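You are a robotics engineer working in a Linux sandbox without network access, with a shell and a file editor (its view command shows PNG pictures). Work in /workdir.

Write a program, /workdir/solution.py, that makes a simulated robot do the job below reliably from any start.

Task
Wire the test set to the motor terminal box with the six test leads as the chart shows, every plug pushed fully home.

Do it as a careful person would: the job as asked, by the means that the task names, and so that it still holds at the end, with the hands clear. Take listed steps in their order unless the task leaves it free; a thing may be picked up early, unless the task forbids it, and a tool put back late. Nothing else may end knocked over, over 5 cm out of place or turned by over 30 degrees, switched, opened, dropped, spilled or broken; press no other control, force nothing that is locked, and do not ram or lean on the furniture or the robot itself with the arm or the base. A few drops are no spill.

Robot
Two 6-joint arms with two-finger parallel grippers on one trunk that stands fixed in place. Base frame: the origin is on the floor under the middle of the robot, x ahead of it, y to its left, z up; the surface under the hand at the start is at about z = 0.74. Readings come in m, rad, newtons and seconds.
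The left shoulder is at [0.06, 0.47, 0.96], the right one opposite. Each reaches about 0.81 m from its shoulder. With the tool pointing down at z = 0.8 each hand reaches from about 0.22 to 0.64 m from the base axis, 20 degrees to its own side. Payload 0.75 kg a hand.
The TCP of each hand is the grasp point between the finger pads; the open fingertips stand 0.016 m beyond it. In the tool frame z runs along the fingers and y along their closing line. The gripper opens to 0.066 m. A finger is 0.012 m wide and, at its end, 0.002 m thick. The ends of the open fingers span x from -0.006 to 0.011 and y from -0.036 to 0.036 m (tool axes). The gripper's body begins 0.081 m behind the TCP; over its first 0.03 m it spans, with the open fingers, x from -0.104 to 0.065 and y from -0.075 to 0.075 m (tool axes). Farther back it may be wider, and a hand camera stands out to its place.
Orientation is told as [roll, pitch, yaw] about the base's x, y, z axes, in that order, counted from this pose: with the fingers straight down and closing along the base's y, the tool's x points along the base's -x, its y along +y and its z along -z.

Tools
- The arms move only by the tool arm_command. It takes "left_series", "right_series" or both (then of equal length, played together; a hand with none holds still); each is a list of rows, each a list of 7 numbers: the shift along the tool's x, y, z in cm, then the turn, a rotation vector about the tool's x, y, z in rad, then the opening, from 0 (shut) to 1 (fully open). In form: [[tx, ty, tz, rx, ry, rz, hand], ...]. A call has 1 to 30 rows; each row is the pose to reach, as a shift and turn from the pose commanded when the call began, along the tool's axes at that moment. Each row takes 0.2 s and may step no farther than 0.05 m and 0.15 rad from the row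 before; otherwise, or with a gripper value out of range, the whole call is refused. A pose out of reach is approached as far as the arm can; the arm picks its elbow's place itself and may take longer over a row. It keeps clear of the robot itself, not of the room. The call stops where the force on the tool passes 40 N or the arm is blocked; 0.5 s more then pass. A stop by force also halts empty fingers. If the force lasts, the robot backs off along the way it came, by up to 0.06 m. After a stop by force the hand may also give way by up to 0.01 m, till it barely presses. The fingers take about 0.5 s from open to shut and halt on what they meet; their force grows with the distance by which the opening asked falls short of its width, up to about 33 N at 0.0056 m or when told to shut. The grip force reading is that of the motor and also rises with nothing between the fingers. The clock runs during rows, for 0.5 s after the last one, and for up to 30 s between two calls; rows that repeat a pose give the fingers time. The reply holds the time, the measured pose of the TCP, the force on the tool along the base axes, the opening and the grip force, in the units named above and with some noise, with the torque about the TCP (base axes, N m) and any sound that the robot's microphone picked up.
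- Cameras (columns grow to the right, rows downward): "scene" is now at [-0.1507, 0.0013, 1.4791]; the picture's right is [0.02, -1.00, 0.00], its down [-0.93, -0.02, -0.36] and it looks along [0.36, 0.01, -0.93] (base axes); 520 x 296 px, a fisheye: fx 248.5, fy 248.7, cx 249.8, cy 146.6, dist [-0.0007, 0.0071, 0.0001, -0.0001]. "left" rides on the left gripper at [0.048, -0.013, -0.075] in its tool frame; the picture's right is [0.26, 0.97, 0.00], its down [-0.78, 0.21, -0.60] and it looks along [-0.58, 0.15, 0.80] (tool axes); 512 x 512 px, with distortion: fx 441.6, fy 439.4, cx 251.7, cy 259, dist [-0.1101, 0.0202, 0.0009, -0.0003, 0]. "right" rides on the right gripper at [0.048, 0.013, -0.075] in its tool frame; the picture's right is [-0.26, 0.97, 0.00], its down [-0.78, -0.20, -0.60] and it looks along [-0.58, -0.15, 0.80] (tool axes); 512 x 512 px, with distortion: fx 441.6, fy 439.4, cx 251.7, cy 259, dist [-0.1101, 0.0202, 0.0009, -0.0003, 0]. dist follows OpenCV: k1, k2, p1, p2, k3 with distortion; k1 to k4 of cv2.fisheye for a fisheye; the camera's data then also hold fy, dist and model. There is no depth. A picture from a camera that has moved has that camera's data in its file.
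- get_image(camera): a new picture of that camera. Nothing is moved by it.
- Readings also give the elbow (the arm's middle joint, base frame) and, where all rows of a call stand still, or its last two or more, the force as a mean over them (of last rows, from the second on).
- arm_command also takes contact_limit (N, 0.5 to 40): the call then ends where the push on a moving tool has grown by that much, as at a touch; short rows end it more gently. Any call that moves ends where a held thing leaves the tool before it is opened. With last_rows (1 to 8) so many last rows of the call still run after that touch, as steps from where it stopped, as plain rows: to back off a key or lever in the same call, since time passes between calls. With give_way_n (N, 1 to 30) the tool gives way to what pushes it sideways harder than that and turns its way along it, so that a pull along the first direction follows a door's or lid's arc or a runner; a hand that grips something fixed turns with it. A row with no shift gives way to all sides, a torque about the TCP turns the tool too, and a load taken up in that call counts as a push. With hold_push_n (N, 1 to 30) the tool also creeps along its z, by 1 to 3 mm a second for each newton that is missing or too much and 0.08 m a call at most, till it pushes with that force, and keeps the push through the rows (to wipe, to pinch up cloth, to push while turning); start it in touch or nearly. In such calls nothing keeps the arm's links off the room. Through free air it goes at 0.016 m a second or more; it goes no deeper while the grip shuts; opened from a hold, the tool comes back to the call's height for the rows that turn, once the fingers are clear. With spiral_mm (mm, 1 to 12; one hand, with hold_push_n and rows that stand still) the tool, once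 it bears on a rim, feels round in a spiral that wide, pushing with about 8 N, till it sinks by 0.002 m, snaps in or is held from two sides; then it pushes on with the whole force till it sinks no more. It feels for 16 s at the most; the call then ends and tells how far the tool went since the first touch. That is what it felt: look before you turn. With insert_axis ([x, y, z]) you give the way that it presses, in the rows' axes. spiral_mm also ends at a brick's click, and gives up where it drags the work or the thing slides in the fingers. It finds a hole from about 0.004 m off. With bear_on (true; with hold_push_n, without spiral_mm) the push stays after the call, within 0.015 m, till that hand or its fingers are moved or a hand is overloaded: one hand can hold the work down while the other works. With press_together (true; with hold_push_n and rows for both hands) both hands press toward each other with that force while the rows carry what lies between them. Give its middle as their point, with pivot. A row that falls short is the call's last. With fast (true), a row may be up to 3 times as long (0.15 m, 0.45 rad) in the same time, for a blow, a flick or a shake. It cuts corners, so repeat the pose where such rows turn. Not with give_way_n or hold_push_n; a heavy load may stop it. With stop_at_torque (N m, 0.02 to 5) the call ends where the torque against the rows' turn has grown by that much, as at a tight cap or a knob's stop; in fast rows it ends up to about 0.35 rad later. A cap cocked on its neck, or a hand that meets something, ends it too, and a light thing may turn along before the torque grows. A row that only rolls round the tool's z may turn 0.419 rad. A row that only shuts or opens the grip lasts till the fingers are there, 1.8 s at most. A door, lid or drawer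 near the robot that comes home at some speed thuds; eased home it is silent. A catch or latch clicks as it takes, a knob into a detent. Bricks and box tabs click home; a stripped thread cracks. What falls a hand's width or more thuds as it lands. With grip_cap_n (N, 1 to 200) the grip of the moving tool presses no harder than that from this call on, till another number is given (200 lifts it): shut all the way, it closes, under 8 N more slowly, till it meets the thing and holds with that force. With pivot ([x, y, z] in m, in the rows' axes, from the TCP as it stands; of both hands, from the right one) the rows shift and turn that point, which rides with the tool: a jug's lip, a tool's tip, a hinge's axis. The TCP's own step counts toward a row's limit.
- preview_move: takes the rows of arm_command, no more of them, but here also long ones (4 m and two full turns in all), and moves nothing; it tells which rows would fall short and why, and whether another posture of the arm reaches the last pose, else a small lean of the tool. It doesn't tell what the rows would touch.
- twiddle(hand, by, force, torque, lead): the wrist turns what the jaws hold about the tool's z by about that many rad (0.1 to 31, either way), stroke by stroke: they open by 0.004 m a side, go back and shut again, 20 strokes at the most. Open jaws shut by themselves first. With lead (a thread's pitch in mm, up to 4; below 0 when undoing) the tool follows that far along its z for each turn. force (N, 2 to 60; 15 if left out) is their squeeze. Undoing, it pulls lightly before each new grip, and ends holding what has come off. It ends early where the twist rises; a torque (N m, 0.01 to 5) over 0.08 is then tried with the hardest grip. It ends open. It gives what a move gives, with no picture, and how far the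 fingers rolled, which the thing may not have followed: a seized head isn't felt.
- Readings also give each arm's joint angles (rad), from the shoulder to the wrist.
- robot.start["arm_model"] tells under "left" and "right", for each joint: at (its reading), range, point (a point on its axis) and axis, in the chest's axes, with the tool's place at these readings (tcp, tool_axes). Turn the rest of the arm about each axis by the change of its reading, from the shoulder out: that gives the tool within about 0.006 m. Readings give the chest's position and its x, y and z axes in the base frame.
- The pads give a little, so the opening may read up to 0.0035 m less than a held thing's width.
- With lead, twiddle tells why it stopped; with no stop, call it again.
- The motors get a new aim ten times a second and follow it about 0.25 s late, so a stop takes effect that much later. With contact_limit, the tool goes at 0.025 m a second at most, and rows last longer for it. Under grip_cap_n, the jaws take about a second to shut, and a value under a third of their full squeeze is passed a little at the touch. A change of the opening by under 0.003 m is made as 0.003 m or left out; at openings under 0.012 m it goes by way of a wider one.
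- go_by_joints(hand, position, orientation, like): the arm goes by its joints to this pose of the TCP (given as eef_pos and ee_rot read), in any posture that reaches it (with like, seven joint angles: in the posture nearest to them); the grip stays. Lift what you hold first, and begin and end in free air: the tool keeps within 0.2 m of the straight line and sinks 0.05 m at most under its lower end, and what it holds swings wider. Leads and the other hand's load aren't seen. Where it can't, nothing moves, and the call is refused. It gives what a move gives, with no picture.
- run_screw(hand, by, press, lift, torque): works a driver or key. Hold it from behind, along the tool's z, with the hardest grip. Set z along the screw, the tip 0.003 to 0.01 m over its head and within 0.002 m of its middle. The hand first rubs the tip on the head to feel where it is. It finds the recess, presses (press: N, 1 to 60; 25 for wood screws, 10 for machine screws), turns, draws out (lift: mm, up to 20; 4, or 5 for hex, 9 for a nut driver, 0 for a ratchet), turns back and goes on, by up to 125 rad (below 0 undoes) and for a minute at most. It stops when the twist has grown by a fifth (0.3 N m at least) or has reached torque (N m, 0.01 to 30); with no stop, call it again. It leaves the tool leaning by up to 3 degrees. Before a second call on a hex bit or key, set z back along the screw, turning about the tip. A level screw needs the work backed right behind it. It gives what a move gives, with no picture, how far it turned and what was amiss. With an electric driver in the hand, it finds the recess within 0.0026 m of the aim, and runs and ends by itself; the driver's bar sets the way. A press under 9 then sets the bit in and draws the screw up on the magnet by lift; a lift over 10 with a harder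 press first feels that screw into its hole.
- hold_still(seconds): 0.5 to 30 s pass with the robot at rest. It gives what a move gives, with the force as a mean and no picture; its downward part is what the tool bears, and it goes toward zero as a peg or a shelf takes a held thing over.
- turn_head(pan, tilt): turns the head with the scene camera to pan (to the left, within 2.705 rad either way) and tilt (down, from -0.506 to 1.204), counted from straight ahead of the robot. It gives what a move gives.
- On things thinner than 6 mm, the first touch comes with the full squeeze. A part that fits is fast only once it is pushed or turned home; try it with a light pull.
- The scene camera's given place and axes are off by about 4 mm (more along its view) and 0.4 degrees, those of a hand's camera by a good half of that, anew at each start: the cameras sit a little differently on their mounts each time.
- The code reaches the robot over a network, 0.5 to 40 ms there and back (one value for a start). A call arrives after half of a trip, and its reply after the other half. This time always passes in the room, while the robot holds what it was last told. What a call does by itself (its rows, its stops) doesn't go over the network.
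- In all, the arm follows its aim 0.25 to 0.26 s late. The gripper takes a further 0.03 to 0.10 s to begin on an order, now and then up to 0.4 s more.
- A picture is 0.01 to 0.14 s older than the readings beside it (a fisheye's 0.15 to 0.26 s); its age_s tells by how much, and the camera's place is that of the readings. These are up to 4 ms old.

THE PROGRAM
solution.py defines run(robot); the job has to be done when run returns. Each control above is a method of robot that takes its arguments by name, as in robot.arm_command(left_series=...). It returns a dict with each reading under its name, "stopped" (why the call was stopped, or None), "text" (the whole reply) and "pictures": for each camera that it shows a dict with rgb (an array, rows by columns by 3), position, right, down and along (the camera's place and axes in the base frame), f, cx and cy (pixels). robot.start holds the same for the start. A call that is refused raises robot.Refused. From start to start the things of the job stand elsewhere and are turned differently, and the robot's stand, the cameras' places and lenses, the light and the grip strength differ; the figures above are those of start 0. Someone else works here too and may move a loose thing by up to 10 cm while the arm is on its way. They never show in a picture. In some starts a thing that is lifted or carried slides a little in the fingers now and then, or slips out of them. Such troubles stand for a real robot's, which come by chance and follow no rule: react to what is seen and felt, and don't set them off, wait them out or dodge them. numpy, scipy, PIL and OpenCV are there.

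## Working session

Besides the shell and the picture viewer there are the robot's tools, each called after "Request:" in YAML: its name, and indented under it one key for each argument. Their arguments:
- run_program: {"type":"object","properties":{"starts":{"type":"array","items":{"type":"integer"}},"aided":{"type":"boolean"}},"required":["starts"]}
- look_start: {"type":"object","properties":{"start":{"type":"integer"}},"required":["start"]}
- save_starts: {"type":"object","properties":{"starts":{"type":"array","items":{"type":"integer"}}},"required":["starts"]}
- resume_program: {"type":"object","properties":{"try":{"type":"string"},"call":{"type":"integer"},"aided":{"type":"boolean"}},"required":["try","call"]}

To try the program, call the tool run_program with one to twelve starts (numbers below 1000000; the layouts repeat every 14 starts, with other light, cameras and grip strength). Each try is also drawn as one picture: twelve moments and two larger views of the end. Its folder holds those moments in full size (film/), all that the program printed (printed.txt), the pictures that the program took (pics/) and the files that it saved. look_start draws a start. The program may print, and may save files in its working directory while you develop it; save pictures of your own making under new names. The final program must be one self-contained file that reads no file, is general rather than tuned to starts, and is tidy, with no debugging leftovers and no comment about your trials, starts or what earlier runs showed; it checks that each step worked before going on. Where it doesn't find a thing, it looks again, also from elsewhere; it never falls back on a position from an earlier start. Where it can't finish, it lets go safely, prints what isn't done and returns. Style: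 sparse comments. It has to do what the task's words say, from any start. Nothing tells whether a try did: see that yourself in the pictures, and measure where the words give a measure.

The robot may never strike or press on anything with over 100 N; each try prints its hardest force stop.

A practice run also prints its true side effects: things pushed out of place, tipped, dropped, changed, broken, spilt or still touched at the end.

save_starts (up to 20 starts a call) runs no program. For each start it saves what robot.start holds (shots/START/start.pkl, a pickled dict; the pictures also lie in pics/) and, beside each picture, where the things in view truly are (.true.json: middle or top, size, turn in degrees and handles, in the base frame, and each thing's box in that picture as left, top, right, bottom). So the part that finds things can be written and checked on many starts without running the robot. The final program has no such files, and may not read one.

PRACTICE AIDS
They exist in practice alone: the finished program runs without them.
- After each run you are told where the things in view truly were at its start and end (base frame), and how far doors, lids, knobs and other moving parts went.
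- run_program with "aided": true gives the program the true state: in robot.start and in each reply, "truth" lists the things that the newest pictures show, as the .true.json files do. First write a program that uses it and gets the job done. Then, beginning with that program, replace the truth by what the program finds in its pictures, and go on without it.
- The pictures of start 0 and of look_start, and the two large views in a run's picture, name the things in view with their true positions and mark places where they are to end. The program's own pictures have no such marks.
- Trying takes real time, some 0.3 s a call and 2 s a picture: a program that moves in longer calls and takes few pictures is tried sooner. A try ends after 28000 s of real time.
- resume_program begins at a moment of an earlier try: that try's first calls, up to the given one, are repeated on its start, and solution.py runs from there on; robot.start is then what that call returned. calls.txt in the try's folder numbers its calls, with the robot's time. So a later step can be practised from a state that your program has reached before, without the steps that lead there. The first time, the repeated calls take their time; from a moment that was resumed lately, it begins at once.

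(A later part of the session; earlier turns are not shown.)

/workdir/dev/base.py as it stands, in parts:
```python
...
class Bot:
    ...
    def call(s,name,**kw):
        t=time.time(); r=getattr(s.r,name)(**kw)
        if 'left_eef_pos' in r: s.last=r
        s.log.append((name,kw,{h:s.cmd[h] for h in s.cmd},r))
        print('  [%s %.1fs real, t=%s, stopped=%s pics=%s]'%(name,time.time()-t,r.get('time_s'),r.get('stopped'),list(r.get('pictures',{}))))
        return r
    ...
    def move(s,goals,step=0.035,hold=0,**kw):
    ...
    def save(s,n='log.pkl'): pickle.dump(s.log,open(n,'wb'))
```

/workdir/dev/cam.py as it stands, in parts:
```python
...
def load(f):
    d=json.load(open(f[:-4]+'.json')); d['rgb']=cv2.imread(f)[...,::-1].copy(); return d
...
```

View /workdir/dev/v.png

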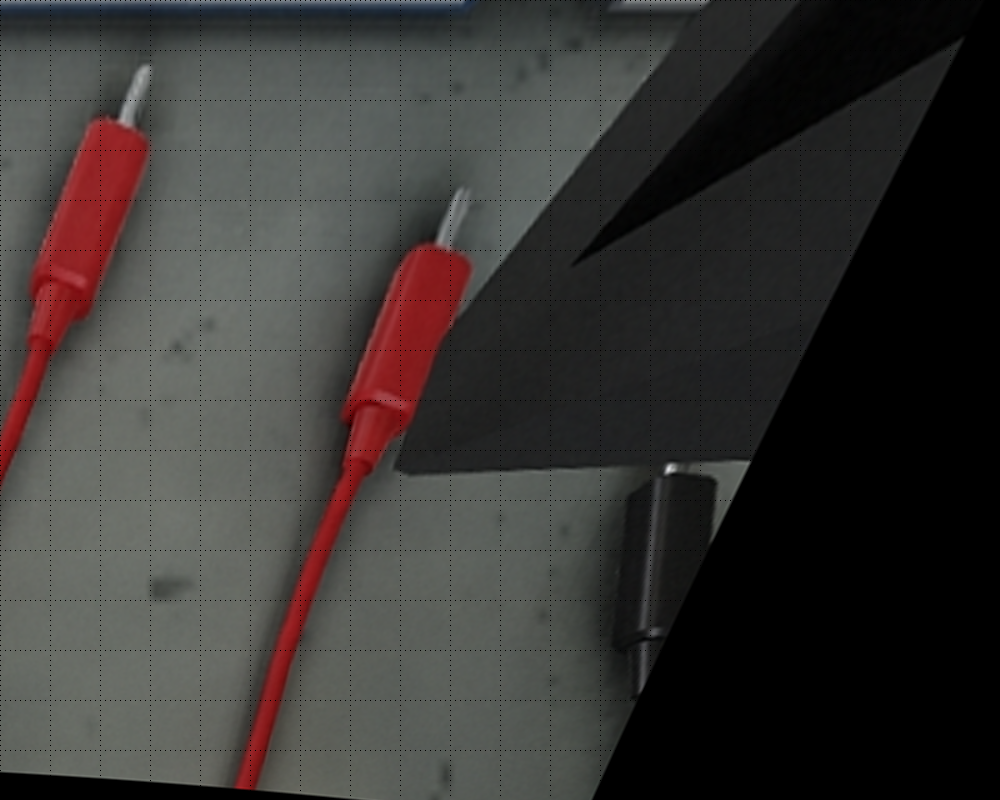

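```bash
cd /workdir; cat > dev/kin.py <<'E'
import numpy as np
from scipy.spatial.transform import Rotation as Rot
R0=np.diag([-1.,1.,-1.])
def rpy(r,p,y): return Rot.from_euler('xyz',[r,p,y]).as_matrix()@R0
def rodr(a,t):
    K=np.array([[0,-a[2],a[1]],[a[2],0,-a[0]],[-a[1],a[0],0]]); return np.eye(3)+np.sin(t)*K+(1-np.cos(t))*K@K
class Kin:
    def __init__(s,start,h):
        m=start['arm_model'][h]; J=[0,1,3,4,5,6]; s.J=J; o=np.array(start['chest position'])
        s.q0=np.array(m['at'])[J]; s.lim=np.array(m['range'])[J]; s.pt=np.array(m['point'])[J]+o
        s.ax=np.array(m['axis'])[J]; s.ax/=np.linalg.norm(s.ax,axis=1)[:,None]
        s.p0=np.array(m['tcp'])+o; s.R0=Rot.from_matrix(np.array(m['tool_axes']).T).as_matrix()
    def fk(s,q):
        R=np.eye(3); t=np.zeros(3); A=[];P=[]
        for i in range(6):
            A.append(R@s.ax[i]); P.append(R@s.pt[i]+t)
            Ri=rodr(s.ax[i],q[i]-s.q0[i]); t=t+R@(s.pt[i]-Ri@s.pt[i]); R=R@Ri
        p=R@s.p0+t; A=np.array(A)
        return p,R@s.R0,np.vstack([np.cross(A,p-np.array(P)).T,A.T])
    def ik(s,p,R,q,n=30):
        q=np.array(q,float)
        for _ in range(n):
            p1,R1,J=s.fk(q); e=np.r_[p-p1,Rot.from_matrix(R@R1.T).as_rotvec()]
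            if abs(e).max()<1e-6: break
            d=np.linalg.solve(J.T@J+1e-5*np.eye(6),J.T@e); q+=d/max(1,abs(d).max()/0.3)
        return q,np.linalg.norm(e)
E
python3 - <<'E'
import sys; sys.path.insert(0,'dev')
from kin import *; import pickle
np.set_printoptions(linewidth=200,suppress=True)
st=pickle.load(open('shots/0/start.pkl','rb')); L=pickle.load(open('runs/003_start0/log.pkl','rb'))
for h in('left','right'):
    k=Kin(st,h); print(h); q_=None
    for name,kw,cmd,r in L:
        if name!='arm_command': continue
        qr=np.array(r[h+'_joint angles'])[k.J]; p,R=np.array(r[h+'_eef_pos']),rpy(*r[h+'_ee_rot'])
        q,_=k.ik(p,R,qr); qc,_=k.ik(*cmd[h],qr)
        print(qr.round(2),'fkerr',((k.fk(qr)[0]-p)*1e3).round(1),'cmd-q mrad',((qc-q)*1e3).round(0),'dq',None if q_ is None else ((q-q_)*1e3).round(0)); q_=q
E
```

```text
left
[ 0.54 -0.74  2.26 -0.17  1.32  0.56] fkerr [ 0.3 -0.3  0.4] cmd-q mrad [-13.   2.  -6.  -6.   8. -22.] dq None
[ 1.01  0.07  1.72 -0.77  1.03  1.31] fkerr [-0.   0.1 -0.2] cmd-q mrad [  0.  13. -19.  -6.  -1.   1.] dq [ 480.  812. -544. -598. -284.  754.]
[ 0.95  0.42  1.72 -0.74  0.76  1.42] fkerr [ 0.1 -0.7  0.3] cmd-q mrad [ -7.  15. -12.  -6. -10.   8.] dq [ -67.  357.   -3.   32. -269.  109.]
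[ 0.92  0.57  1.71 -0.98  0.65  1.66] fkerr [-0.  -0.6 -0.1] cmd-q mrad [ -9.  12. -15. -15.  -2.   3.] dq [ -28.  147.   -9. -247. -114.  242.]
[ 0.92  0.57  1.71 -1.    0.65  1.67] fkerr [ 0.2  0.2 -0.1] cmd-q mrad [ -8.  11. -15.  -1.   2.  -5.] dq [ -1.   1.  -0. -13.  -5.   9.]
[ 0.92  0.57  1.71 -1.    0.65  1.67] fkerr [ 0.1  0.3 -0.1] cmd-q mrad [ -9.   9. -10.  -4.   0.  -3.] dq [-0.  0. -1.  0.  0. -0.]
[ 0.92  0.57  1.71 -1.    0.64  1.67] fkerr [ 0.1 -0.   0.1] cmd-q mrad [-8.  6. -6. -5.  0. -2.] dq [-2.  0.  0. -1. -1.  1.]
[ 0.92  0.57  1.71 -1.    0.64  1.67] fkerr [ 0.1 -0.   0.1] cmd-q mrad [-10.   5.  -3.  -8.  -2.  -0.] dq [0. 0. 0. 0. 0. 0.]
[ 0.91  0.57  1.71 -1.    0.64  1.67] fkerr [0.3 0.1 0.2] cmd-q mrad [-8.  3. -0. -6.  2.  2.] dq [-3. -1.  2. -4. -6. -0.]
[ 0.91  0.57  1.71 -1.    0.64  1.68] fkerr [ 0.2  0.2 -0. ] cmd-q mrad [-9. -0.  2. -5. -0.  2.] dq [-2. -0.  5. -5. -2.  3.]
[ 0.91  0.57  1.71 -1.    0.64  1.68] fkerr [0.2 0.1 0.1] cmd-q mrad [-6.  3. -4. -3.  2. -0.] dq [-0.  0. -1.  3.  1. -1.]
[ 0.91  0.57  1.71 -1.    0.64  1.68] fkerr [ 0.1 -0.1  0.1] cmd-q mrad [-3.  7. -8. -4.  3. -3.] dq [-0.  0. -5.  5.  2. -1.]
[ 0.91  0.57  1.7  -1.    0.64  1.68] fkerr [ 0.3 -0.2  0.8] cmd-q mrad [ -0.   8. -11.  -3.   4.  -5.] dq [ 0.  3. -5.  4.  3. -1.]
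[ 0.91  0.58  1.7  -0.99  0.65  1.67] fkerr [ 0.   0.1 -0.1] cmd-q mrad [-0.  3. -8. -0.  6. -8.] dq [ 0.  1. -3.  3.  1. -3.]
[ 0.91  0.58  1.7  -0.99  0.65  1.66] fkerr [ 0.4 -0.2  0.4] cmd-q mrad [-1. -2. -8. -1.  5. -5.] dq [  0.   0.  -1.   6.   3. -10.]
[ 0.91  0.58  1.7  -0.98  0.65  1.65] fkerr [ 0.1 -0.2  0.1] cmd-q mrad [-1. -6. -6. -1.  5. -6.] dq [ 0.  0. -2.  4.  3. -5.]
[ 0.91  0.58  1.7  -0.97  0.65  1.65] fkerr [ 0.1 -0.2  0.4] cmd-q mrad [ -0. -11.  -5.  -0.   5.  -6.] dq [-0.  0. -2.  5.  2. -7.]
[ 0.91  0.58  1.7  -0.98  0.65  1.65] fkerr [ 0.1 -0.2  0.3] cmd-q mrad [-1. -7. -2. -6. -0.  3.] dq [ 0.  1. -2.  0.  3. -3.]
[ 0.91  0.58  1.7  -0.98  0.65  1.65] fkerr [ 0.4 -0.1  0. ] cmd-q mrad [-0. -1. -4. -7.  1.  6.] dq [-0. -2.  2. -4. -4.  3.]
[ 0.91  0.58  1.7  -0.98  0.65  1.65] fkerr [ 0.4 -0.3  0.2] cmd-q mrad [-1.  3. -3. -9. -0.  9.] dq [ 0.  0. -1. -3. -1.  4.]
[ 0.91  0.58  1.7  -0.99  0.65  1.66] fkerr [ 0.1 -0.2  0.3] cmd-q mrad [-0.  3. -1. -8.  1.  7.] dq [-1.  4. -1. -7. -4.  9.]
[ 0.84  0.44  1.54 -0.09  1.03  0.53] fkerr [ 0.2 -0.1  0.5] cmd-q mrad [ -5. -18. -15.  -2.  12.  -4.] dq [  -72.  -134.  -155.   899.   377. -1133.]
[ 0.64  0.18  2.1  -0.15  0.36  0.25] fkerr [ 0.2 -0.2 -0.2] cmd-q mrad [-10. -12.   1.  -2.  -2. -13.] dq [-197. -264.  559.  -62. -666. -277.]
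right
[ 0.52 -0.75  2.26 -0.17  1.32  0.55] fkerr [ 0.2 -0.3  0.6] cmd-q mrad [ -4.   4.  -1. -11.   3.  -7.] dq None
[ 0.92  0.25  1.8  -0.56  0.84  1.25] fkerr [ 0.  -0.2  0.5] cmd-q mrad [ 5.  8. -4. -9. -5.  9.] dq [ 397. 1002. -458. -395. -483.  710.]
[ 0.92  0.39  1.79 -0.75  0.72  1.43] fkerr [-0.   0.4  0.4] cmd-q mrad [ -2.   9.  -8. -14.  -2.  11.] dq [  -8.  132.  -14. -187. -120.  171.]
[ 0.88  0.53  1.77 -1.02  0.61  1.68] fkerr [ 0.4 -0.6  0.1] cmd-q mrad [  0.  12.  -3. -26.  -1.  26.] dq [ -33.  146.  -16. -269. -107.  250.]
[ 0.88  0.53  1.77 -1.02  0.61  1.68] fkerr [0.4 0.  0.8] cmd-q mrad [  1.  11.  -2. -22.   3.  24.] dq [-0.  1. -1. -5. -3.  2.]
[ 0.88  0.53  1.77 -1.02  0.61  1.68] fkerr [ 0.1 -0.3  0.1] cmd-q mrad [  1.  11.  -4. -20.   2.  23.] dq [ 1.  2. -2.  1.  2. -0.]
[ 0.88  0.54  1.76 -1.02  0.61  1.68] fkerr [ 0.4 -0.4 -0.3] cmd-q mrad [  3.  11.  -4. -19.   4.  22.] dq [-0.  2. -4.  2. -0. -1.]
[ 0.88  0.54  1.76 -1.02  0.61  1.68] fkerr [0.7 0.  0.2] cmd-q mrad [  5.  10.  -3. -19.   3.  21.] dq [-0.  3. -4.  2.  3. -1.]
[ 0.88  0.54  1.76 -1.02  0.62  1.68] fkerr [-0.2  0.2  0.3] cmd-q mrad [  6.   8.  -1. -20.   3.  20.] dq [ 0.  4. -6.  3.  3. -1.]
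[ 0.88  0.55  1.75 -1.01  0.62  1.68] fkerr [-0.3  0.2  0. ] cmd-q mrad [  7.   9.  -3. -18.   3.  17.] dq [ 2.  3. -5.  3.  4. -0.]
[ 0.89  0.55  1.75 -1.01  0.62  1.68] fkerr [-0.   0.2  0.1] cmd-q mrad [  1.   6.   3. -19.  -1.  17.] dq [ 2. -1.  1. -4.  0.  4.]
[ 0.89  0.55  1.75 -1.02  0.61  1.68] fkerr [-0.2  0.4  0.3] cmd-q mrad [ -1.   2.  10. -19.   0.  16.] dq [-0.  1. -1. -5. -5.  3.]
[ 0.89  0.55  1.75 -1.02  0.61  1.68] fkerr [-0.1  0.5  0.4] cmd-q mrad [ -4.  -2.  16. -21.  -0.  18.] dq [ 0. -0.  1. -2. -3.  2.]
[ 0.89  0.55  1.76 -1.02  0.61  1.68] fkerr [-0.2  0.1  0.1] cmd-q mrad [ -4.  -7.  13. -16.   2.  12.] dq [ 0.  0.  2.  1.  0. -1.]
[ 0.89  0.55  1.76 -1.01  0.61  1.67] fkerr [-0.4  0.3  0.1] cmd-q mrad [ -4. -11.  12. -17.   3.  13.] dq [-0. -0.  1.  7.  1. -9.]
[ 0.89  0.55  1.76 -1.01  0.61  1.67] fkerr [-0.3  0.5  0.1] cmd-q mrad [ -4. -15.  10. -12.   6.   8.] dq [-0. -0.  1.  1.  0. -2.]
[ 0.88  0.55  1.76 -1.    0.62  1.66] fkerr [ 0.1 -0.  -0.4] cmd-q mrad [ -3. -17.  10. -18.   2.  15.] dq [ -1.  -2.  -1.  13.   6. -15.]
[ 0.88  0.54  1.76 -1.    0.62  1.66] fkerr [0.3 0.3 0.2] cmd-q mrad [ -1. -11.   9. -22.   1.  22.] dq [-2. -2.  2. -2. -1.  0.]
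[ 0.88  0.54  1.76 -1.01  0.62  1.66] fkerr [0.5 0.1 0.6] cmd-q mrad [ -1.  -8.  11. -22.   2.  25.] dq [-0.  1. -1. -6. -3.  5.]
[ 0.88  0.54  1.76 -1.02  0.61  1.67] fkerr [-0.2 -0.6 -0.5] cmd-q mrad [ -1.  -2.  10. -17.   4.  21.] dq [ -0.  -1.   1. -11.  -5.  11.]
[ 0.88  0.54  1.76 -1.02  0.61  1.68] fkerr [-0.   0.1 -0.3] cmd-q mrad [ -1.   2.   9. -17.   2.  19.] dq [ 0.  0.  2. -6. -1.  9.]
[ 0.81  0.4   1.61 -0.09  1.    0.49] fkerr [ 0.1 -0.1 -0.2] cmd-q mrad [ -6. -13. -13.  -3.   5.   1.] dq [  -75.  -147.  -149.   939.   393. -1188.]
[ 0.59  0.15  2.14 -0.08  0.35  0.14] fkerr [-0.2  0.2 -0. ] cmd-q mrad [-9. -9.  6. -3. -8. -6.] dq [-217. -248.  527.    1. -656. -354.]
```

```bash
cd /workdir; cat > dev/e2.py <<'E'
def run(robot):
    b=Bot(robot); D=np.radians; rng=np.random.default_rng(1)
    K={h:Kin(robot.start,h) for h in('left','right')}
    try:
        b.move({'left':([0.33,0.25,1.03],rpy(0,D(-10),0),1),'right':([0.33,-0.25,1.03],rpy(0,D(-10),0),1)})
        q={}
        for h,s in(('left',1),('right',-1)):
            p=np.array([0.44,0.13*s,0.86]); R=rpy(0,D(-30),0)
            b.cmd[h]=(p,R)
            b.call('go_by_joints',hand=h,position=p.tolist(),orientation=[0,D(-30),0])
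            q[h],_=K[h].ik(p,R,np.array(b.last[h+'_joint angles'])[K[h].J])
        q0={h:q[h].copy() for h in q}
        for i in range(70):
            g={}
            for h in q:
                q[h]=q0[h]+(q[h]-q0[h])*0.9+rng.normal(size=6)*(0.006 if i%7 else 0.02)
                p,R,_=K[h].fk(q[h]); g[h]=(p,R,1)
            b.move(g,hold=(i>=35)*1)
            if i%10==9: b.call('hold_still',seconds=1.0); b.call('hold_still',seconds=3.0)
    finally:
        b.log.insert(0,('start',{},None,robot.start)); b.save()
E
cat dev/base.py dev/kin.py dev/e2.py > solution.py
```

```text
(no output)
```

Request:
run_program:
  starts: [0,1,2]

```text
start 0: the program ran to its end; ended at 98 s after 87 calls; force stops 0; side effects: none; picture: runs/004_start0/film.png
truly, at the start (base frame, m): blue test lead middle [0.419, 0.464, 0.743]; blue plug middle [0.51, 0.356, 0.746], turned -126.0 degrees; white test lead middle [0.389, 0.308, 0.743]; white plug middle [0.515, 0.254, 0.746], turned -128.0 degrees; white plug middle [0.474, 0.2, 0.746], turned -127.0 degrees; red test lead middle [0.358, 0.106, 0.743]; red plug middle [0.498, 0.088, 0.746], turned -111.0 degrees; red plug middle [0.474, 0.025, 0.746], turned -111.0 degrees; black test lead middle [0.294, -0.044, 0.743]; black plug middle [0.43, -0.025, 0.746], turned -96.0 degrees; black plug middle [0.423, -0.092, 0.746], turned -96.0 degrees; yellow test lead middle [0.36, -0.27, 0.743]; yellow plug middle [0.468, -0.179, 0.746], turned -64.0 degrees; yellow plug middle [0.498, -0.24, 0.746], turned -64.0 degrees; green test lead middle [0.387, -0.379, 0.743]; green plug middle [0.503, -0.306, 0.746], turned -72.0 degrees
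truly, at the end (base frame, m): blue test lead middle [0.419, 0.464, 0.743]; blue plug middle [0.51, 0.356, 0.746], turned -126.0 degrees; white test lead middle [0.389, 0.308, 0.743]; white plug middle [0.515, 0.254, 0.746], turned -128.0 degrees; white plug middle [0.474, 0.2, 0.746], turned -127.0 degrees; red test lead middle [0.358, 0.106, 0.743]; red plug middle [0.498, 0.088, 0.746], turned -111.0 degrees; red plug middle [0.474, 0.025, 0.746], turned -111.0 degrees; black test lead middle [0.294, -0.044, 0.743]; black plug middle [0.423, -0.092, 0.746], turned -96.0 degrees; yellow test lead middle [0.36, -0.27, 0.743]; yellow plug middle [0.468, -0.179, 0.746], turned -64.0 degrees; yellow plug middle [0.498, -0.24, 0.746], turned -64.0 degrees; green test lead middle [0.387, -0.379, 0.743]; hook-up chart middle [0.803, 0.213, 0.923], turned -91.0 degrees
7] err mm [ -1.5  -4.7 -17.7] deg [-1.71  1.32 -0.29] F [6.8, 6.6, -2.5] op 0.0659 0.0
  [arm_command 0.4s real, t=86.5, stopped=None pics=[]]
left cmd [0.4506 0.1302 0.8669] err mm [ 0.3  5.1 -5.2] deg [0.49 0.55 0.6 ] F [0.8, 0.4, 3.4] op 0.0659 0.0
right cmd [ 0.454  -0.1387  0.8642] err mm [ -2.9  -2.2 -16. ] deg [-1.26  1.12 -0.05] F [5.8, 6.7, -1.4] op 0.0659 0.0
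  [arm_command 0.4s real, t=87.5, stopped=None pics=[]]
left cmd [0.4495 0.1252 0.8805] err mm [ -1.3   5.7 -18.6] deg [1.38 1.53 0.67] F [5.0, -5.6, -3.2] op 0.0659 0.1
right cmd [ 0.4544 -0.1314  0.8767] err mm [ -4.4  -7.6 -21.1] deg [-2.06  1.74  0.13] F [2.0, 0.5, -4.2] op 0.0659 0.1
  [arm_command 0.4s real, t=88.4, stopped=None pics=[]]
left cmd [0.4496 0.1276 0.882 ] err mm [ -1.8   3.2 -17.5] deg [1.35 1.38 0.49] F [5.8, -6.6, -3.7] op 0.0659 0.0
right cmd [ 0.4557 -0.1305  0.8821] err mm [ -4.9  -8.5 -21.8] deg [-1.84  2.18 -0.93] F [0.3, -0.9, -4.4] op 0.0659 0.1
  [arm_command 0.4s real, t=89.3, stopped=None pics=[]]
left cmd [0.4489 0.1276 0.8757] err mm [ -1.3   3.2 -11.4] deg [0.8  1.02 0.46] F [3.9, -3.5, -0.2] op 0.0659 0.0
right cmd [ 0.4564 -0.1324  0.8766] err mm [ -5.7  -4.4 -16.2] deg [-1.32  1.57 -0.27] F [1.0, 0.8, -2.8] op 0.0659 0.0
  [arm_command 0.7s real, t=90.2, stopped=None pics=[]]
left cmd [0.4459 0.1298 0.8669] err mm [ 0.4  2.7 -4.8] deg [0.27 0.59 0.88] F [-0.2, -0.2, 2.2] op 0.0659 0.1
right cmd [ 0.454  -0.1251  0.8774] err mm [ -4.   -7.3 -16. ] deg [-1.59  1.56 -0.62] F [0.6, -0.5, -2.1] op 0.0659 0.0
  [arm_command 0.4s real, t=91.2, stopped=None pics=[]]
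left cmd [0.4438 0.1289 0.8653] err mm [-1.   3.3 -5.7] deg [0.65 0.74 0.27] F [-1.3, 2.7, 1.8] op 0.0659 0.1
right cmd [ 0.4556 -0.1277  0.8766] err mm [ -5.6  -6.1 -14.9] deg [-1.68  1.49 -0.21] F [-1.7, -4.3, -2.3] op 0.0659 0.0
  [arm_command 0.4s real, t=92.1, stopped=None pics=[]]
left cmd [0.4464 0.13   0.8663] err mm [-2.5  2.4 -6.8] deg [0.63 0.7  0.2 ] F [-1.0, 1.7, 2.5] op 0.0659 0.1
right cmd [ 0.4545 -0.1305  0.8742] err mm [ -3.2  -1.9 -11.7] deg [-1.07  0.88  0.22] F [3.8, 3.1, 0.0] op 0.0659 0.0
  [arm_command 0.4s real, t=93.0, stopped=None pics=[]]
left cmd [0.4458 0.1305 0.8657] err mm [-0.7  2.6 -5.8] deg [0.31 0.5  0.16] F [1.2, -0.5, 3.1] op 0.0659 0.1
right cmd [ 0.4528 -0.1288  0.8777] err mm [ -1.3  -4.2 -15.6] deg [-1.37  1.2  -0.09] F [6.1, 6.7, -2.0] op 0.0659 0.0
  [hold_still 0.6s real, t=94.5, stopped=None pics=[]]
  [hold_still 1.7s real, t=98.0, stopped=None pics=[]]

start 1: the program ran to its end; ended at 101 s after 87 calls; force stops 0; side effects: none; picture: runs/004_start1/film.png
truly, at the start (base frame, m): blue test lead middle [0.357, 0.414, 0.743]; white test lead middle [0.302, 0.255, 0.743]; white plug middle [0.438, 0.27, 0.746], turned -98.0 degrees; white plug middle [0.428, 0.202, 0.746], turned -98.0 degrees; red test lead middle [0.3, 0.006, 0.743]; red plug middle [0.411, 0.094, 0.746], turned -65.0 degrees; red plug middle [0.439, 0.032, 0.746], turned -66.0 degrees; black test lead middle [0.355, -0.119, 0.743]; black plug middle [0.479, -0.058, 0.746], turned -79.0 degrees; black plug middle [0.49, -0.125, 0.746], turned -75.0 degrees; yellow test lead middle [0.307, -0.173, 0.744]; yellow plug middle [0.44, -0.196, 0.747], turned -107.0 degrees; yellow plug middle [0.421, -0.266, 0.746], turned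 -118.0 degrees; green test lead middle [0.443, -0.352, 0.743]; green plug middle [0.577, -0.323, 0.746], turned -92.0 degrees
truly, at the end (base frame, m): blue test lead middle [0.357, 0.414, 0.743]; white test lead middle [0.302, 0.255, 0.743]; white plug middle [0.438, 0.27, 0.746], turned -98.0 degrees; white plug middle [0.428, 0.202, 0.746], turned -98.0 degrees; red test lead middle [0.3, 0.006, 0.743]; red plug middle [0.411, 0.094, 0.746], turned -65.0 degrees; red plug middle [0.439, 0.032, 0.746], turned -66.0 degrees; black test lead middle [0.355, -0.119, 0.743]; black plug middle [0.479, -0.058, 0.746], turned -79.0 degrees; black plug middle [0.49, -0.125, 0.746], turned -75.0 degrees; yellow test lead middle [0.307, -0.173, 0.744]; yellow plug middle [0.44, -0.196, 0.747], turned -107.0 degrees; green test lead middle [0.443, -0.352, 0.743]; green plug middle [0.577, -0.323, 0.746], turned -92.0 degrees; hook-up chart middle [0.804, 0.24, 0.923], turned -90.0 degrees
0.1353  0.8688] err mm [ -2.8  -6.2 -18.5] deg [-1.74  1.67 -0.72] F [2.7, 3.5, -3.3] op 0.066 0.0
  [arm_command 0.4s real, t=89.0, stopped=None pics=[]]
left cmd [0.4506 0.1302 0.8669] err mm [-0.5  2.7 -4.4] deg [0.45 0.38 0.17] F [0.9, -1.1, 2.6] op 0.066 0.2
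right cmd [ 0.454  -0.1387  0.8642] err mm [ -3.1  -2.8 -15.9] deg [-1.15  1.35 -0.28] F [6.5, 7.3, -1.7] op 0.066 0.1
  [arm_command 0.4s real, t=89.9, stopped=None pics=[]]
left cmd [0.4495 0.1252 0.8805] err mm [ -1.6   5.6 -18.8] deg [1.73 1.59 0.7 ] F [2.8, -2.8, -4.2] op 0.066 0.1
right cmd [ 0.4544 -0.1314  0.8767] err mm [ -4.   -8.8 -21.1] deg [-2.24  2.05 -0.09] F [1.1, 0.3, -4.1] op 0.066 0.1
  [arm_command 0.4s real, t=90.9, stopped=None pics=[]]
left cmd [0.4496 0.1276 0.882 ] err mm [ -2.    2.4 -16.8] deg [1.45 1.38 0.32] F [5.1, -6.8, -2.9] op 0.066 0.0
right cmd [ 0.4557 -0.1305  0.8821] err mm [ -4.4  -7.9 -20.5] deg [-1.63  2.28 -0.76] F [0.9, 0.3, -3.5] op 0.066 0.1
  [arm_command 0.4s real, t=91.8, stopped=None pics=[]]
left cmd [0.4489 0.1276 0.8757] err mm [ -1.6   1.8 -11.1] deg [0.81 0.9  0.24] F [3.3, -3.7, -0.7] op 0.066 0.0
right cmd [ 0.4564 -0.1325  0.8767] err mm [ -3.6  -3.7 -14.4] deg [-1.19  1.27  0.1 ] F [1.5, 1.3, -1.0] op 0.066 0.1
  [arm_command 0.7s real, t=92.8, stopped=None pics=[]]
left cmd [0.4459 0.1298 0.8669] err mm [ 0.5  2.  -4.7] deg [0.32 0.42 0.68] F [0.2, -0.7, 2.8] op 0.066 0.0
right cmd [ 0.454  -0.1251  0.8774] err mm [ -3.1  -7.1 -14.5] deg [-1.39  1.44 -0.8 ] F [-3.0, -2.2, -0.1] op 0.066 0.0
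  [arm_command 0.4s real, t=93.7, stopped=None pics=[]]
left cmd [0.4438 0.1289 0.8653] err mm [ 0.6  3.2 -5. ] deg [0.35 0.45 0.1 ] F [1.4, -0.7, 2.3] op 0.066 0.0
right cmd [ 0.4557 -0.1277  0.8766] err mm [ -4.4  -3.3 -13.3] deg [-1.1   1.29  0.03] F [-0.3, 0.4, -0.5] op 0.066 0.1
  [arm_command 0.4s real, t=94.7, stopped=None pics=[]]
left cmd [0.4464 0.13   0.8663] err mm [-2.7  3.3 -8.2] deg [ 0.88  0.93 -0.17] F [-2.8, 3.4, 1.1] op 0.066 0.1
right cmd [ 0.4545 -0.1305  0.8742] err mm [ -3.3  -1.  -11.2] deg [-0.86  1.04  0.34] F [2.9, 3.8, -0.4] op 0.066 0.1
  [arm_command 0.4s real, t=95.6, stopped=None pics=[]]
left cmd [0.4458 0.1306 0.8657] err mm [-1.8  4.3 -8.3] deg [0.7  0.96 0.39] F [-2.4, 3.6, 1.6] op 0.066 0.0
right cmd [ 0.4529 -0.1288  0.8777] err mm [ -0.9  -4.3 -14.4] deg [-1.17  1.14 -0.37] F [5.3, 4.0, -1.4] op 0.066 0.0
  [hold_still 0.6s real, t=97.2, stopped=None pics=[]]
  [hold_still 1.7s real, t=100.7, stopped=None pics=[]]

start 2: the program ran to its end; ended at 99 s after 87 calls; force stops 0; side effects: none; picture: runs/004_start2/film.png
truly, at the start (base frame, m): blue test lead middle [0.436, 0.383, 0.743]; blue plug middle [0.566, 0.414, 0.746], turned -89.0 degrees; blue plug middle [0.579, 0.346, 0.746], turned -99.0 degrees; white test lead middle [0.365, 0.284, 0.743]; white plug middle [0.5, 0.261, 0.746], turned -117.0 degrees; white plug middle [0.471, 0.199, 0.746], turned -116.0 degrees; red test lead middle [0.296, 0.034, 0.743]; red plug middle [0.428, 0.083, 0.746], turned -83.0 degrees; red plug middle [0.436, 0.016, 0.746], turned -83.0 degrees; black test lead middle [0.299, -0.113, 0.743]; black plug middle [0.428, -0.069, 0.746], turned -85.0 degrees; black plug middle [0.434, -0.137, 0.746],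 turned -86.0 degrees; yellow test lead middle [0.339, -0.211, 0.743]; yellow plug middle [0.479, -0.193, 0.746], turned -97.0 degrees; yellow plug middle [0.47, -0.261, 0.746], turned -97.0 degrees; green test lead middle [0.394, -0.353, 0.743]
truly, at the end (base frame, m): blue test lead middle [0.436, 0.383, 0.743]; blue plug middle [0.566, 0.414, 0.746], turned -89.0 degrees; blue plug middle [0.579, 0.346, 0.746], turned -99.0 degrees; white test lead middle [0.365, 0.284, 0.743]; white plug middle [0.5, 0.261, 0.746], turned -117.0 degrees; white plug middle [0.471, 0.199, 0.746], turned -116.0 degrees; red test lead middle [0.296, 0.034, 0.743]; red plug middle [0.428, 0.083, 0.746], turned -83.0 degrees; red plug middle [0.436, 0.016, 0.746], turned -83.0 degrees; black test lead middle [0.299, -0.113, 0.743]; yellow test lead middle [0.339, -0.211, 0.743]; yellow plug middle [0.479, -0.193, 0.746], turned -97.0 degrees; green test lead middle [0.394, -0.353, 0.743]; hook-up chart middle [0.804, 0.24, 0.923], turned -90.0 degrees
688] err mm [ -4.   -5.2 -20.2] deg [-1.49  1.66 -0.46] F [4.2, 3.9, -4.1] op 0.0661 0.0
  [arm_command 0.4s real, t=87.5, stopped=None pics=[]]
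left cmd [0.4506 0.1302 0.8669] err mm [ 0.7  5.2 -6.8] deg [0.69 0.67 0.55] F [1.5, 0.3, 2.0] op 0.0661 0.0
right cmd [ 0.454  -0.1387  0.8642] err mm [ -3.7  -1.8 -15.4] deg [-1.2   1.35  0.21] F [3.3, 3.9, -2.6] op 0.0661 0.1
  [arm_command 0.4s real, t=88.5, stopped=None pics=[]]
left cmd [0.4495 0.1252 0.8805] err mm [  0.4   6.7 -17.9] deg [1.48 1.7  0.5 ] F [5.5, -5.0, -3.2] op 0.0661 0.0
right cmd [ 0.4544 -0.1314  0.8767] err mm [ -3.6  -8.7 -21.9] deg [-2.5   1.89 -0.01] F [0.3, -0.3, -4.5] op 0.0661 0.1
  [arm_command 0.4s real, t=89.4, stopped=None pics=[]]
left cmd [0.4496 0.1276 0.882 ] err mm [ -0.8   4.8 -17.5] deg [1.35 1.55 0.37] F [5.9, -7.3, -2.5] op 0.0661 0.1
right cmd [ 0.4557 -0.1305  0.8821] err mm [ -3.4  -7.  -20.6] deg [-1.65  2.05 -0.76] F [2.2, 1.9, -3.5] op 0.0661 0.0
  [arm_command 0.4s real, t=90.3, stopped=None pics=[]]
left cmd [0.4489 0.1276 0.8757] err mm [ -0.4   4.8 -11.6] deg [0.9  1.08 0.41] F [1.8, -1.0, -0.9] op 0.0661 0.0
right cmd [ 0.4564 -0.1325  0.8766] err mm [ -3.9  -4.3 -14.6] deg [-1.53  1.35 -0.22] F [-0.8, -2.0, -1.2] op 0.0661 0.1
  [arm_command 0.7s real, t=91.3, stopped=None pics=[]]
left cmd [0.4459 0.1298 0.8669] err mm [ 1.7  3.7 -4.6] deg [0.07 0.59 0.76] F [1.6, -1.3, 3.5] op 0.0661 0.0
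right cmd [ 0.454  -0.1251  0.8774] err mm [ -2.3  -7.3 -15.2] deg [-1.28  1.78 -0.73] F [0.7, 0.2, -3.1] op 0.0661 0.1
  [arm_command 0.4s real, t=92.2, stopped=None pics=[]]
left cmd [0.4438 0.1289 0.8653] err mm [ 2.   3.7 -4.8] deg [0.21 0.74 0.07] F [0.5, 1.0, 2.6] op 0.0661 0.0
right cmd [ 0.4556 -0.1277  0.8766] err mm [ -3.8  -5.2 -14.2] deg [-1.33  1.59 -0.29] F [-0.2, 0.1, -1.5] op 0.0661 0.1
  [arm_command 0.4s real, t=93.1, stopped=None pics=[]]
left cmd [0.4464 0.13   0.8663] err mm [ 0.6  3.5 -5.7] deg [0.38 0.53 0.29] F [0.2, 0.5, 2.3] op 0.0661 0.0
right cmd [ 0.4545 -0.1305  0.8742] err mm [ -1.   -2.5 -10.7] deg [-1.01  0.88 -0.15] F [2.2, 2.3, -0.2] op 0.0661 0.1
  [arm_command 0.4s real, t=94.1, stopped=None pics=[]]
left cmd [0.4458 0.1305 0.8657] err mm [ 0.5  5.  -6.9] deg [0.65 0.9  0.36] F [-2.6, 2.9, 2.7] op 0.0661 0.1
right cmd [ 0.4528 -0.1288  0.8777] err mm [  0.1  -5.  -14.8] deg [-1.15  1.49 -0.77] F [3.9, 3.9, -3.2] op 0.0661 0.0
  [hold_still 0.6s real, t=95.6, stopped=None pics=[]]
  [hold_still 1.7s real, t=99.1, stopped=None pics=[]]
```

```bash
ls /workdir/runs
```

```text
002_start1
003_start0
004_start0
004_start1
004_start2
```

```bash
cd /workdir; cat > dev/id1.py <<'E'
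import sys; sys.path.insert(0,'dev')
from kin import *; import pickle
np.set_printoptions(linewidth=220,suppress=True)
def data(run,h):
    L=pickle.load(open(f'runs/{run}/log.pkl','rb')); st=L[0][3]; k=Kin(st,h); D=[]
    for name,kw,cmd,r in L[1:]:
        if h+'_eef_pos' not in r: continue
        qr=np.array(r[h+'_joint angles'])[k.J]; p,R=np.array(r[h+'_eef_pos']),rpy(*r[h+'_ee_rot'])
        q,_=k.ik(p,R,qr); qc,_=k.ik(*cmd[h],qr); J=k.fk(q)[2]
        D.append((name,q,qc,-J.T@np.r_[r[h+'_ft_force'],r[h+'_torque']],qr))
    return D
if __name__=='__main__':
  for run in('004_start0','004_start1','004_start2'):
    for h in('left','right'):
        D=data(run,h)
        if run=='004_start0' and h=='right':
            for i,(n,q,qc,t,qr) in enumerate(D[:19]): print(n[:6],((qc-q)*1e3).round(0),'dq',((q-D[i-1][1])*1e3).round(0),'tau',t.round(2))
        D=D[3:]; E=np.array([d[2]-d[1] for d in D]); T=np.array([d[3] for d in D])
        o=[]
        for j in range(6):
            a=np.polyfit(E[:,j],T[:,j],1); o.append('k=%.0f b=%.1f r=%.1f'%(a[0],-a[1]/a[0]*1e3,np.std(np.polyval(a,E[:,j])-T[:,j])/a[0]*1e3))
        print(run,h,' | '.join(o))
E
python3 dev/id1.py
```

```text
004_start0 left k=52 b=0.9 r=7.7 | k=73 b=-16.1 r=9.1 | k=132 b=-9.7 r=7.2 | k=2 b=2.0 r=85.6 | k=51 b=-4.1 r=14.4 | k=11 b=-1.4 r=5.9
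arm_co [  4.  -9.   9. -13.   0.   6.] dq [-107. -584.  132.  496.  614. -520.] tau [-0.17  0.1   2.33 -0.06  1.45 -0.04]
go_by_ [  5.  -7.   5. -13.   2.   8.] dq [-0. -2.  3.  0. -2. -2.] tau [-0.35  0.17  1.99 -0.13  1.19 -0.07]
go_by_ [  3.  -6. -18.  -9.  -4.   2.] dq [ 131.  592. -111. -498. -579.  525.] tau [ 0.67 -0.14 -2.28 -0.24 -1.44  0.02]
arm_co [ -8.  -7. -10.   3.  -1.  -4.] dq [ 0. 13. -1. -6. -3. 17.] tau [ 0.24  0.73 -0.69 -0.1  -0.59 -0.02]
arm_co [ -6.  -9. -12.  -2.   3.   1.] dq [-5. -1.  2.  2.  4.  0.] tau [ 0.01  0.75 -0.18 -0.02 -0.38  0.02]
arm_co [  7. -18. -13.  -6.   6.   4.] dq [ 1.  1. -1. 16.  0. -1.] tau [ 0.39 -0.74 -1.29 -0.14 -0.54 -0.04]
arm_co [  4. -23. -14.  -5.  -5.  -2.] dq [ 3. -0. -1. -2. 10.  1.] tau [ 0.92 -1.02 -1.69 -0.17 -0.77 -0.07]
arm_co [  4. -29.  -7.  -1.  -3.  -3.] dq [  5.  -0.  -1.  -5. -10.  -2.] tau [ 0.56 -0.9  -0.17  0.07  0.08  0.  ]
arm_co [  4. -24. -17.  -1.   1.  -7.] dq [ 1.  1. -1. -0.  3.  1.] tau [ 0.5  -1.66 -1.71 -0.24 -0.52 -0.04]
arm_co [  3. -25. -12.  -2.  -7.  -5.] dq [ -0.  -1.   0.   1.  -3. -10.] tau [ 0.14 -1.86 -2.02 -0.39 -0.66 -0.07]
arm_co [  3. -20. -14.  -6.  -1.  -4.] dq [ 17.   0.  -0.  -2.  15. -46.] tau [ 0.46 -1.09 -1.46 -0.22 -0.53 -0.05]
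arm_co [  0. -16.  -6.  -1.  -1.  -3.] dq [-0. -0. -1. -4. -8. -5.] tau [-0.32  0.35  0.85  0.07  0.37  0.03]
arm_co [ -1. -16. -11.  -1.  -3.   7.] dq [-1. -0. -0.  3. -5. -1.] tau [-0.07 -0.65 -1.51 -0.17 -0.74  0.1 ]
hold_s [ -1. -16. -10.  -2.  -4.   7.] dq [ 0.  0. -1.  0.  1. -1.] tau [ 0.06 -0.59 -1.14 -0.15 -0.55  0.03]
hold_s [ -1. -16. -10.   1.  -2.   3.] dq [ 0. -0.  0. -2. -1.  4.] tau [ 0.04 -0.46 -1.12 -0.09 -0.56  0.09]
arm_co [ -9. -13. -14.   2.  -3.  -5.] dq [-1.  0. -1. -5. -1. 15.] tau [-0.3   0.06 -1.4  -0.26 -0.81  0.04]
arm_co [ -6. -21.  -8.  -5.  -6.   4.] dq [ -4.   0. -12.  15.   2.  -6.] tau [ 0.51 -0.38 -1.68 -0.21 -0.88 -0.06]
arm_co [ -1. -23. -13.  -1.  -6.  -3.] dq [ -0.  -1.  -1. -11.  -2.  19.] tau [ 0.46 -0.33 -0.97 -0.09 -0.61  0.04]
arm_co [ -6. -21.  -7.   1.   2.   0.] dq [-1.  0. -0.  2.  4. -0.] tau [-0.28 -0.86 -0.39 -0.05  0.12  0.07]
004_start0 right k=32 b=-0.7 r=13.6 | k=65 b=-11.9 r=9.8 | k=192 b=-7.6 r=5.1 | k=16 b=0.1 r=11.1 | k=68 b=-0.5 r=10.1 | k=3 b=4.5 r=22.5
004_start1 left k=65 b=0.9 r=6.9 | k=71 b=-15.4 r=8.9 | k=182 b=-8.2 r=4.6 | k=3 b=11.4 r=56.7 | k=65 b=-2.3 r=12.2 | k=7 b=1.0 r=8.7
004_start1 right k=29 b=0.6 r=11.9 | k=57 b=-13.5 r=9.8 | k=194 b=-9.5 r=3.4 | k=6 b=1.0 r=28.7 | k=28 b=-1.9 r=24.3 | k=8 b=1.5 r=7.9
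004_start2 left k=56 b=1.7 r=7.9 | k=63 b=-16.6 r=10.8 | k=145 b=-7.2 r=7.9 | k=6 b=1.3 r=35.0 | k=44 b=-1.8 r=19.3 | k=3 b=3.3 r=16.7
004_start2 right k=42 b=-0.0 r=9.8 | k=69 b=-12.9 r=8.2 | k=117 b=-7.7 r=8.2 | k=5 b=7.7 r=34.0 | k=60 b=-2.1 r=11.1 | k=5 b=1.2 r=13.6
```

```bash
cd /workdir; python3 -c "import matplotlib; print(matplotlib.__version__)"; python3 -c "import torch" ; python3 -c "import sklearn, skimage, numba"; python3 --version; cat > dev/id2.py <<'E'
from id1 import *
import cv2
W=300; out=[]
for h in('left','right'):
    row=[]
    for j in range(6):
        im=np.full((W,W,3),255,np.uint8); s=3
        for g in range(-50,51,10): im[:,W//2+g*s-1]=220 if g else 150; im[W//2+g*s-1]=220 if g else 150
        for run,col in zip(('004_start0','004_start1','004_start2'),((255,0,0),(0,160,0),(0,0,255))):
            D=data(run,h)[2:]
            for a,b in zip(D[:-1],D[1:]):
                if b[0]!='arm_command': continue
                x=(b[2]-a[1])[j]*1e3; y=(b[1]-a[1])[j]*1e3
                cv2.circle(im,(int(W/2+x*s),int(W/2-y*s)),2,col,-1)
        row.append(im)
    out.append(np.hstack(row))
cv2.imwrite('dev/v.png',np.vstack(out))
E
python3 dev/id2.py
```

```text
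Python 3.13.15Traceback (most recent call last):
  File "<string>", line 1, in <module>
    import matplotlib; print(matplotlib.__version__)
    ^^^^^^^^^^^^^^^^^
ModuleNotFoundError: No module named 'matplotlib'
Traceback (most recent call last):
  File "<string>", line 1, in <module>
    import torch
ModuleNotFoundError: No module named 'torch'
Traceback (most recent call last):
  File "<string>", line 1, in <module>
    import sklearn, skimage, numba
ModuleNotFoundError: No module named 'sklearn'
```

View /workdir/dev/v.png

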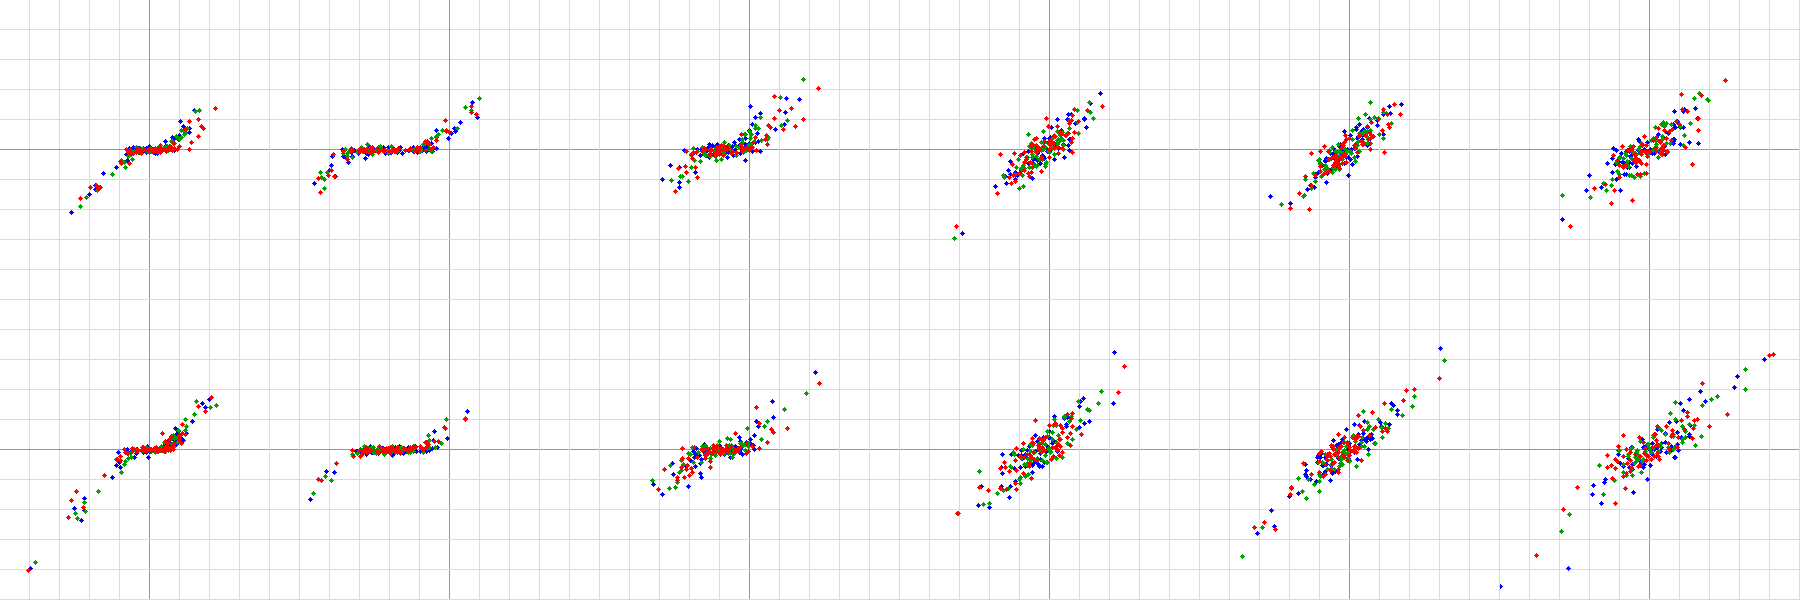

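```bash
cd /workdir; cat > dev/id3.py <<'E'
from id1 import *
for h in('left','right'):
    X=[];Y=[];N=[];H=[]
    for run in('004_start0','004_start1','004_start2'):
        D=data(run,h)[2:]
        for a,b in zip(D[:-1],D[1:]):
            N.append(b[1]-b[4])
            if b[0]!='arm_command': H.append(b[4]-a[4]); continue
            X.append(np.r_[b[2]-a[4],b[2]-a[2],1e-3]); Y.append(b[4]-a[4])
    X=np.array(X)*1e3;Y=np.array(Y)*1e3
    print('ik - reading sd',(np.std(N,0)*1e3).round(2),'hold sd',(np.std(H,0)*1e3).round(2))
    C=np.linalg.lstsq(X,Y,rcond=None)[0]; print(C.T.round(2)); print((X@C-Y).std(0).round(2))
D=data('004_start1','right')
for i in range(38,52): print(D[i][0][:5],'e',((D[i][2]-D[i][4])*1e3).round(0),'dcmd',((D[i][2]-D[i-1][2])*1e3).round(0),'dq',((D[i][4]-D[i-1][4])*1e3).round(0))
E
python3 dev/id3.py
```

```text
ik - reading sd [0.82 0.73 1.1  1.28 1.21 1.57] hold sd [0.77 1.18 1.59 0.99 1.04 0.8 ]
[[ 0.42 -0.01 -0.13 -0.03 -0.05 -0.02  0.13  0.    0.18  0.09  0.08  0.04 -1.69]
 [-0.15  0.26 -0.06 -0.06  0.07  0.05  0.12  0.1  -0.    0.04 -0.02 -0.1   4.81]
 [ 0.04 -0.02  0.39 -0.06  0.13 -0.26 -0.08 -0.    0.31  0.16 -0.03  0.34  2.37]
 [ 0.05 -0.02  0.07  0.8  -0.08  0.06  0.05 -0.05 -0.12  0.01  0.08 -0.1   1.87]
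 [ 0.02  0.04  0.03 -0.01  0.68 -0.02  0.   -0.08 -0.09  0.06  0.12 -0.01  1.76]
 [-0.11  0.04 -0.02 -0.04  0.16  0.64  0.06  0.06  0.11  0.05 -0.17  0.03  1.5 ]]
[1.91 2.91 3.11 3.23 3.05 3.69]
ik - reading sd [0.75 0.78 1.11 1.34 1.2  1.58] hold sd [0.56 0.82 1.24 1.37 0.96 0.97]
[[ 0.56  0.05 -0.03  0.06 -0.16 -0.04  0.18  0.03  0.15  0.05  0.19  0.07 -0.17]
 [-0.08  0.23  0.02 -0.   -0.06  0.01  0.03  0.06  0.05  0.05  0.03 -0.03  4.56]
 [ 0.04 -0.05  0.4  -0.05  0.09 -0.1  -0.08  0.02  0.07  0.   -0.07  0.11  2.92]
 [ 0.12  0.01  0.09  0.94 -0.04  0.14 -0.1   0.03 -0.11 -0.16  0.04 -0.18  3.98]
 [ 0.03  0.04  0.1   0.05  0.78  0.11  0.04 -0.06 -0.12 -0.08  0.03 -0.11  2.82]
 [-0.04 -0.04 -0.03 -0.01  0.06  0.59  0.07 -0.01  0.12  0.04 -0.09  0.24 -1.15]]
[2.72 1.79 2.51 3.63 3.2  4.08]
hold_ e [  3. -22.  -5.  -3.  -1.  -3.] dcmd [-0. -0.  0. -0. -0.  0.] dq [ 0.  0.  2. -1.  0.  0.]
arm_c e [  2. -27.  -4.  -1.   1. -10.] dcmd [ 6. -7.  4.  3. 14. -7.] dq [ 7. -2.  3.  0. 12.  0.]
arm_c e [ -0. -23.  -9.  -6.   4.   1.] dcmd [-3.  4.  2.  7. -0.  9.] dq [ 0.  0.  7. 12. -4. -2.]
arm_c e [  5. -18. -10.   1.   6.  -6.] dcmd [ 6.  5.  0. -4. -2. -8.] dq [  0.   0.   2. -11.  -3.   0.]
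arm_c e [  4.  -6. -19.  -7.   6.  -1.] dcmd [-2. 12. -9.  1.  5.  5.] dq [0. 0. 0. 9. 5. 0.]
arm_c e [ -2.  -5. -12.  -2.   4.   2.] dcmd [-6.  5.  7. -7.  5.  3.] dq [  0.   4.   0. -12.   7.   0.]
arm_c e [  6. -19.  -5.  -5.   2.  -0.] dcmd [ 22. -14.   7.   7.  28.  -8.] dq [14.  0.  0. 10. 30. -5.]
arm_c e [ -1. -26. -10.  -7.   2.   6.] dcmd [-7. -7. -3. -6.  2. 11.] dq [ 0.  0.  2. -5.  3.  5.]
arm_c e [  5. -28.  -9.  -8.  -0.   5.] dcmd [ 6. -1.  1. -5. -9.  1.] dq [ 0.  0.  0. -3. -7.  2.]
arm_c e [  2. -23. -11.  -1.  -2.   3.] dcmd [ 9.  5. -2.  0. -3.  0.] dq [12.  0.  0. -7. -2.  2.]
arm_c e [  3. -19. -10.   1.   2.  -4.] dcmd [ 0.  4.  2.  0.  0. -2.] dq [ 0.  0.  1. -2. -3.  5.]
hold_ e [  3. -19. -10.  -6.  -3.   0.] dcmd [-0. -0.  0. -0. -0.  0.] dq [ 0.  0.  0.  7.  5. -4.]
hold_ e [  3. -17. -10.  -6.  -3.   0.] dcmd [ 0.  0. -0.  0.  0. -0.] dq [ 0. -2.  0.  0.  0.  0.]
arm_c e [  8. -10.  -9. -12.  -1.   3.] dcmd [  5.   7.  -0.  -6. -10.   3.] dq [  0.   0.  -1.   0. -12.   0.]
```

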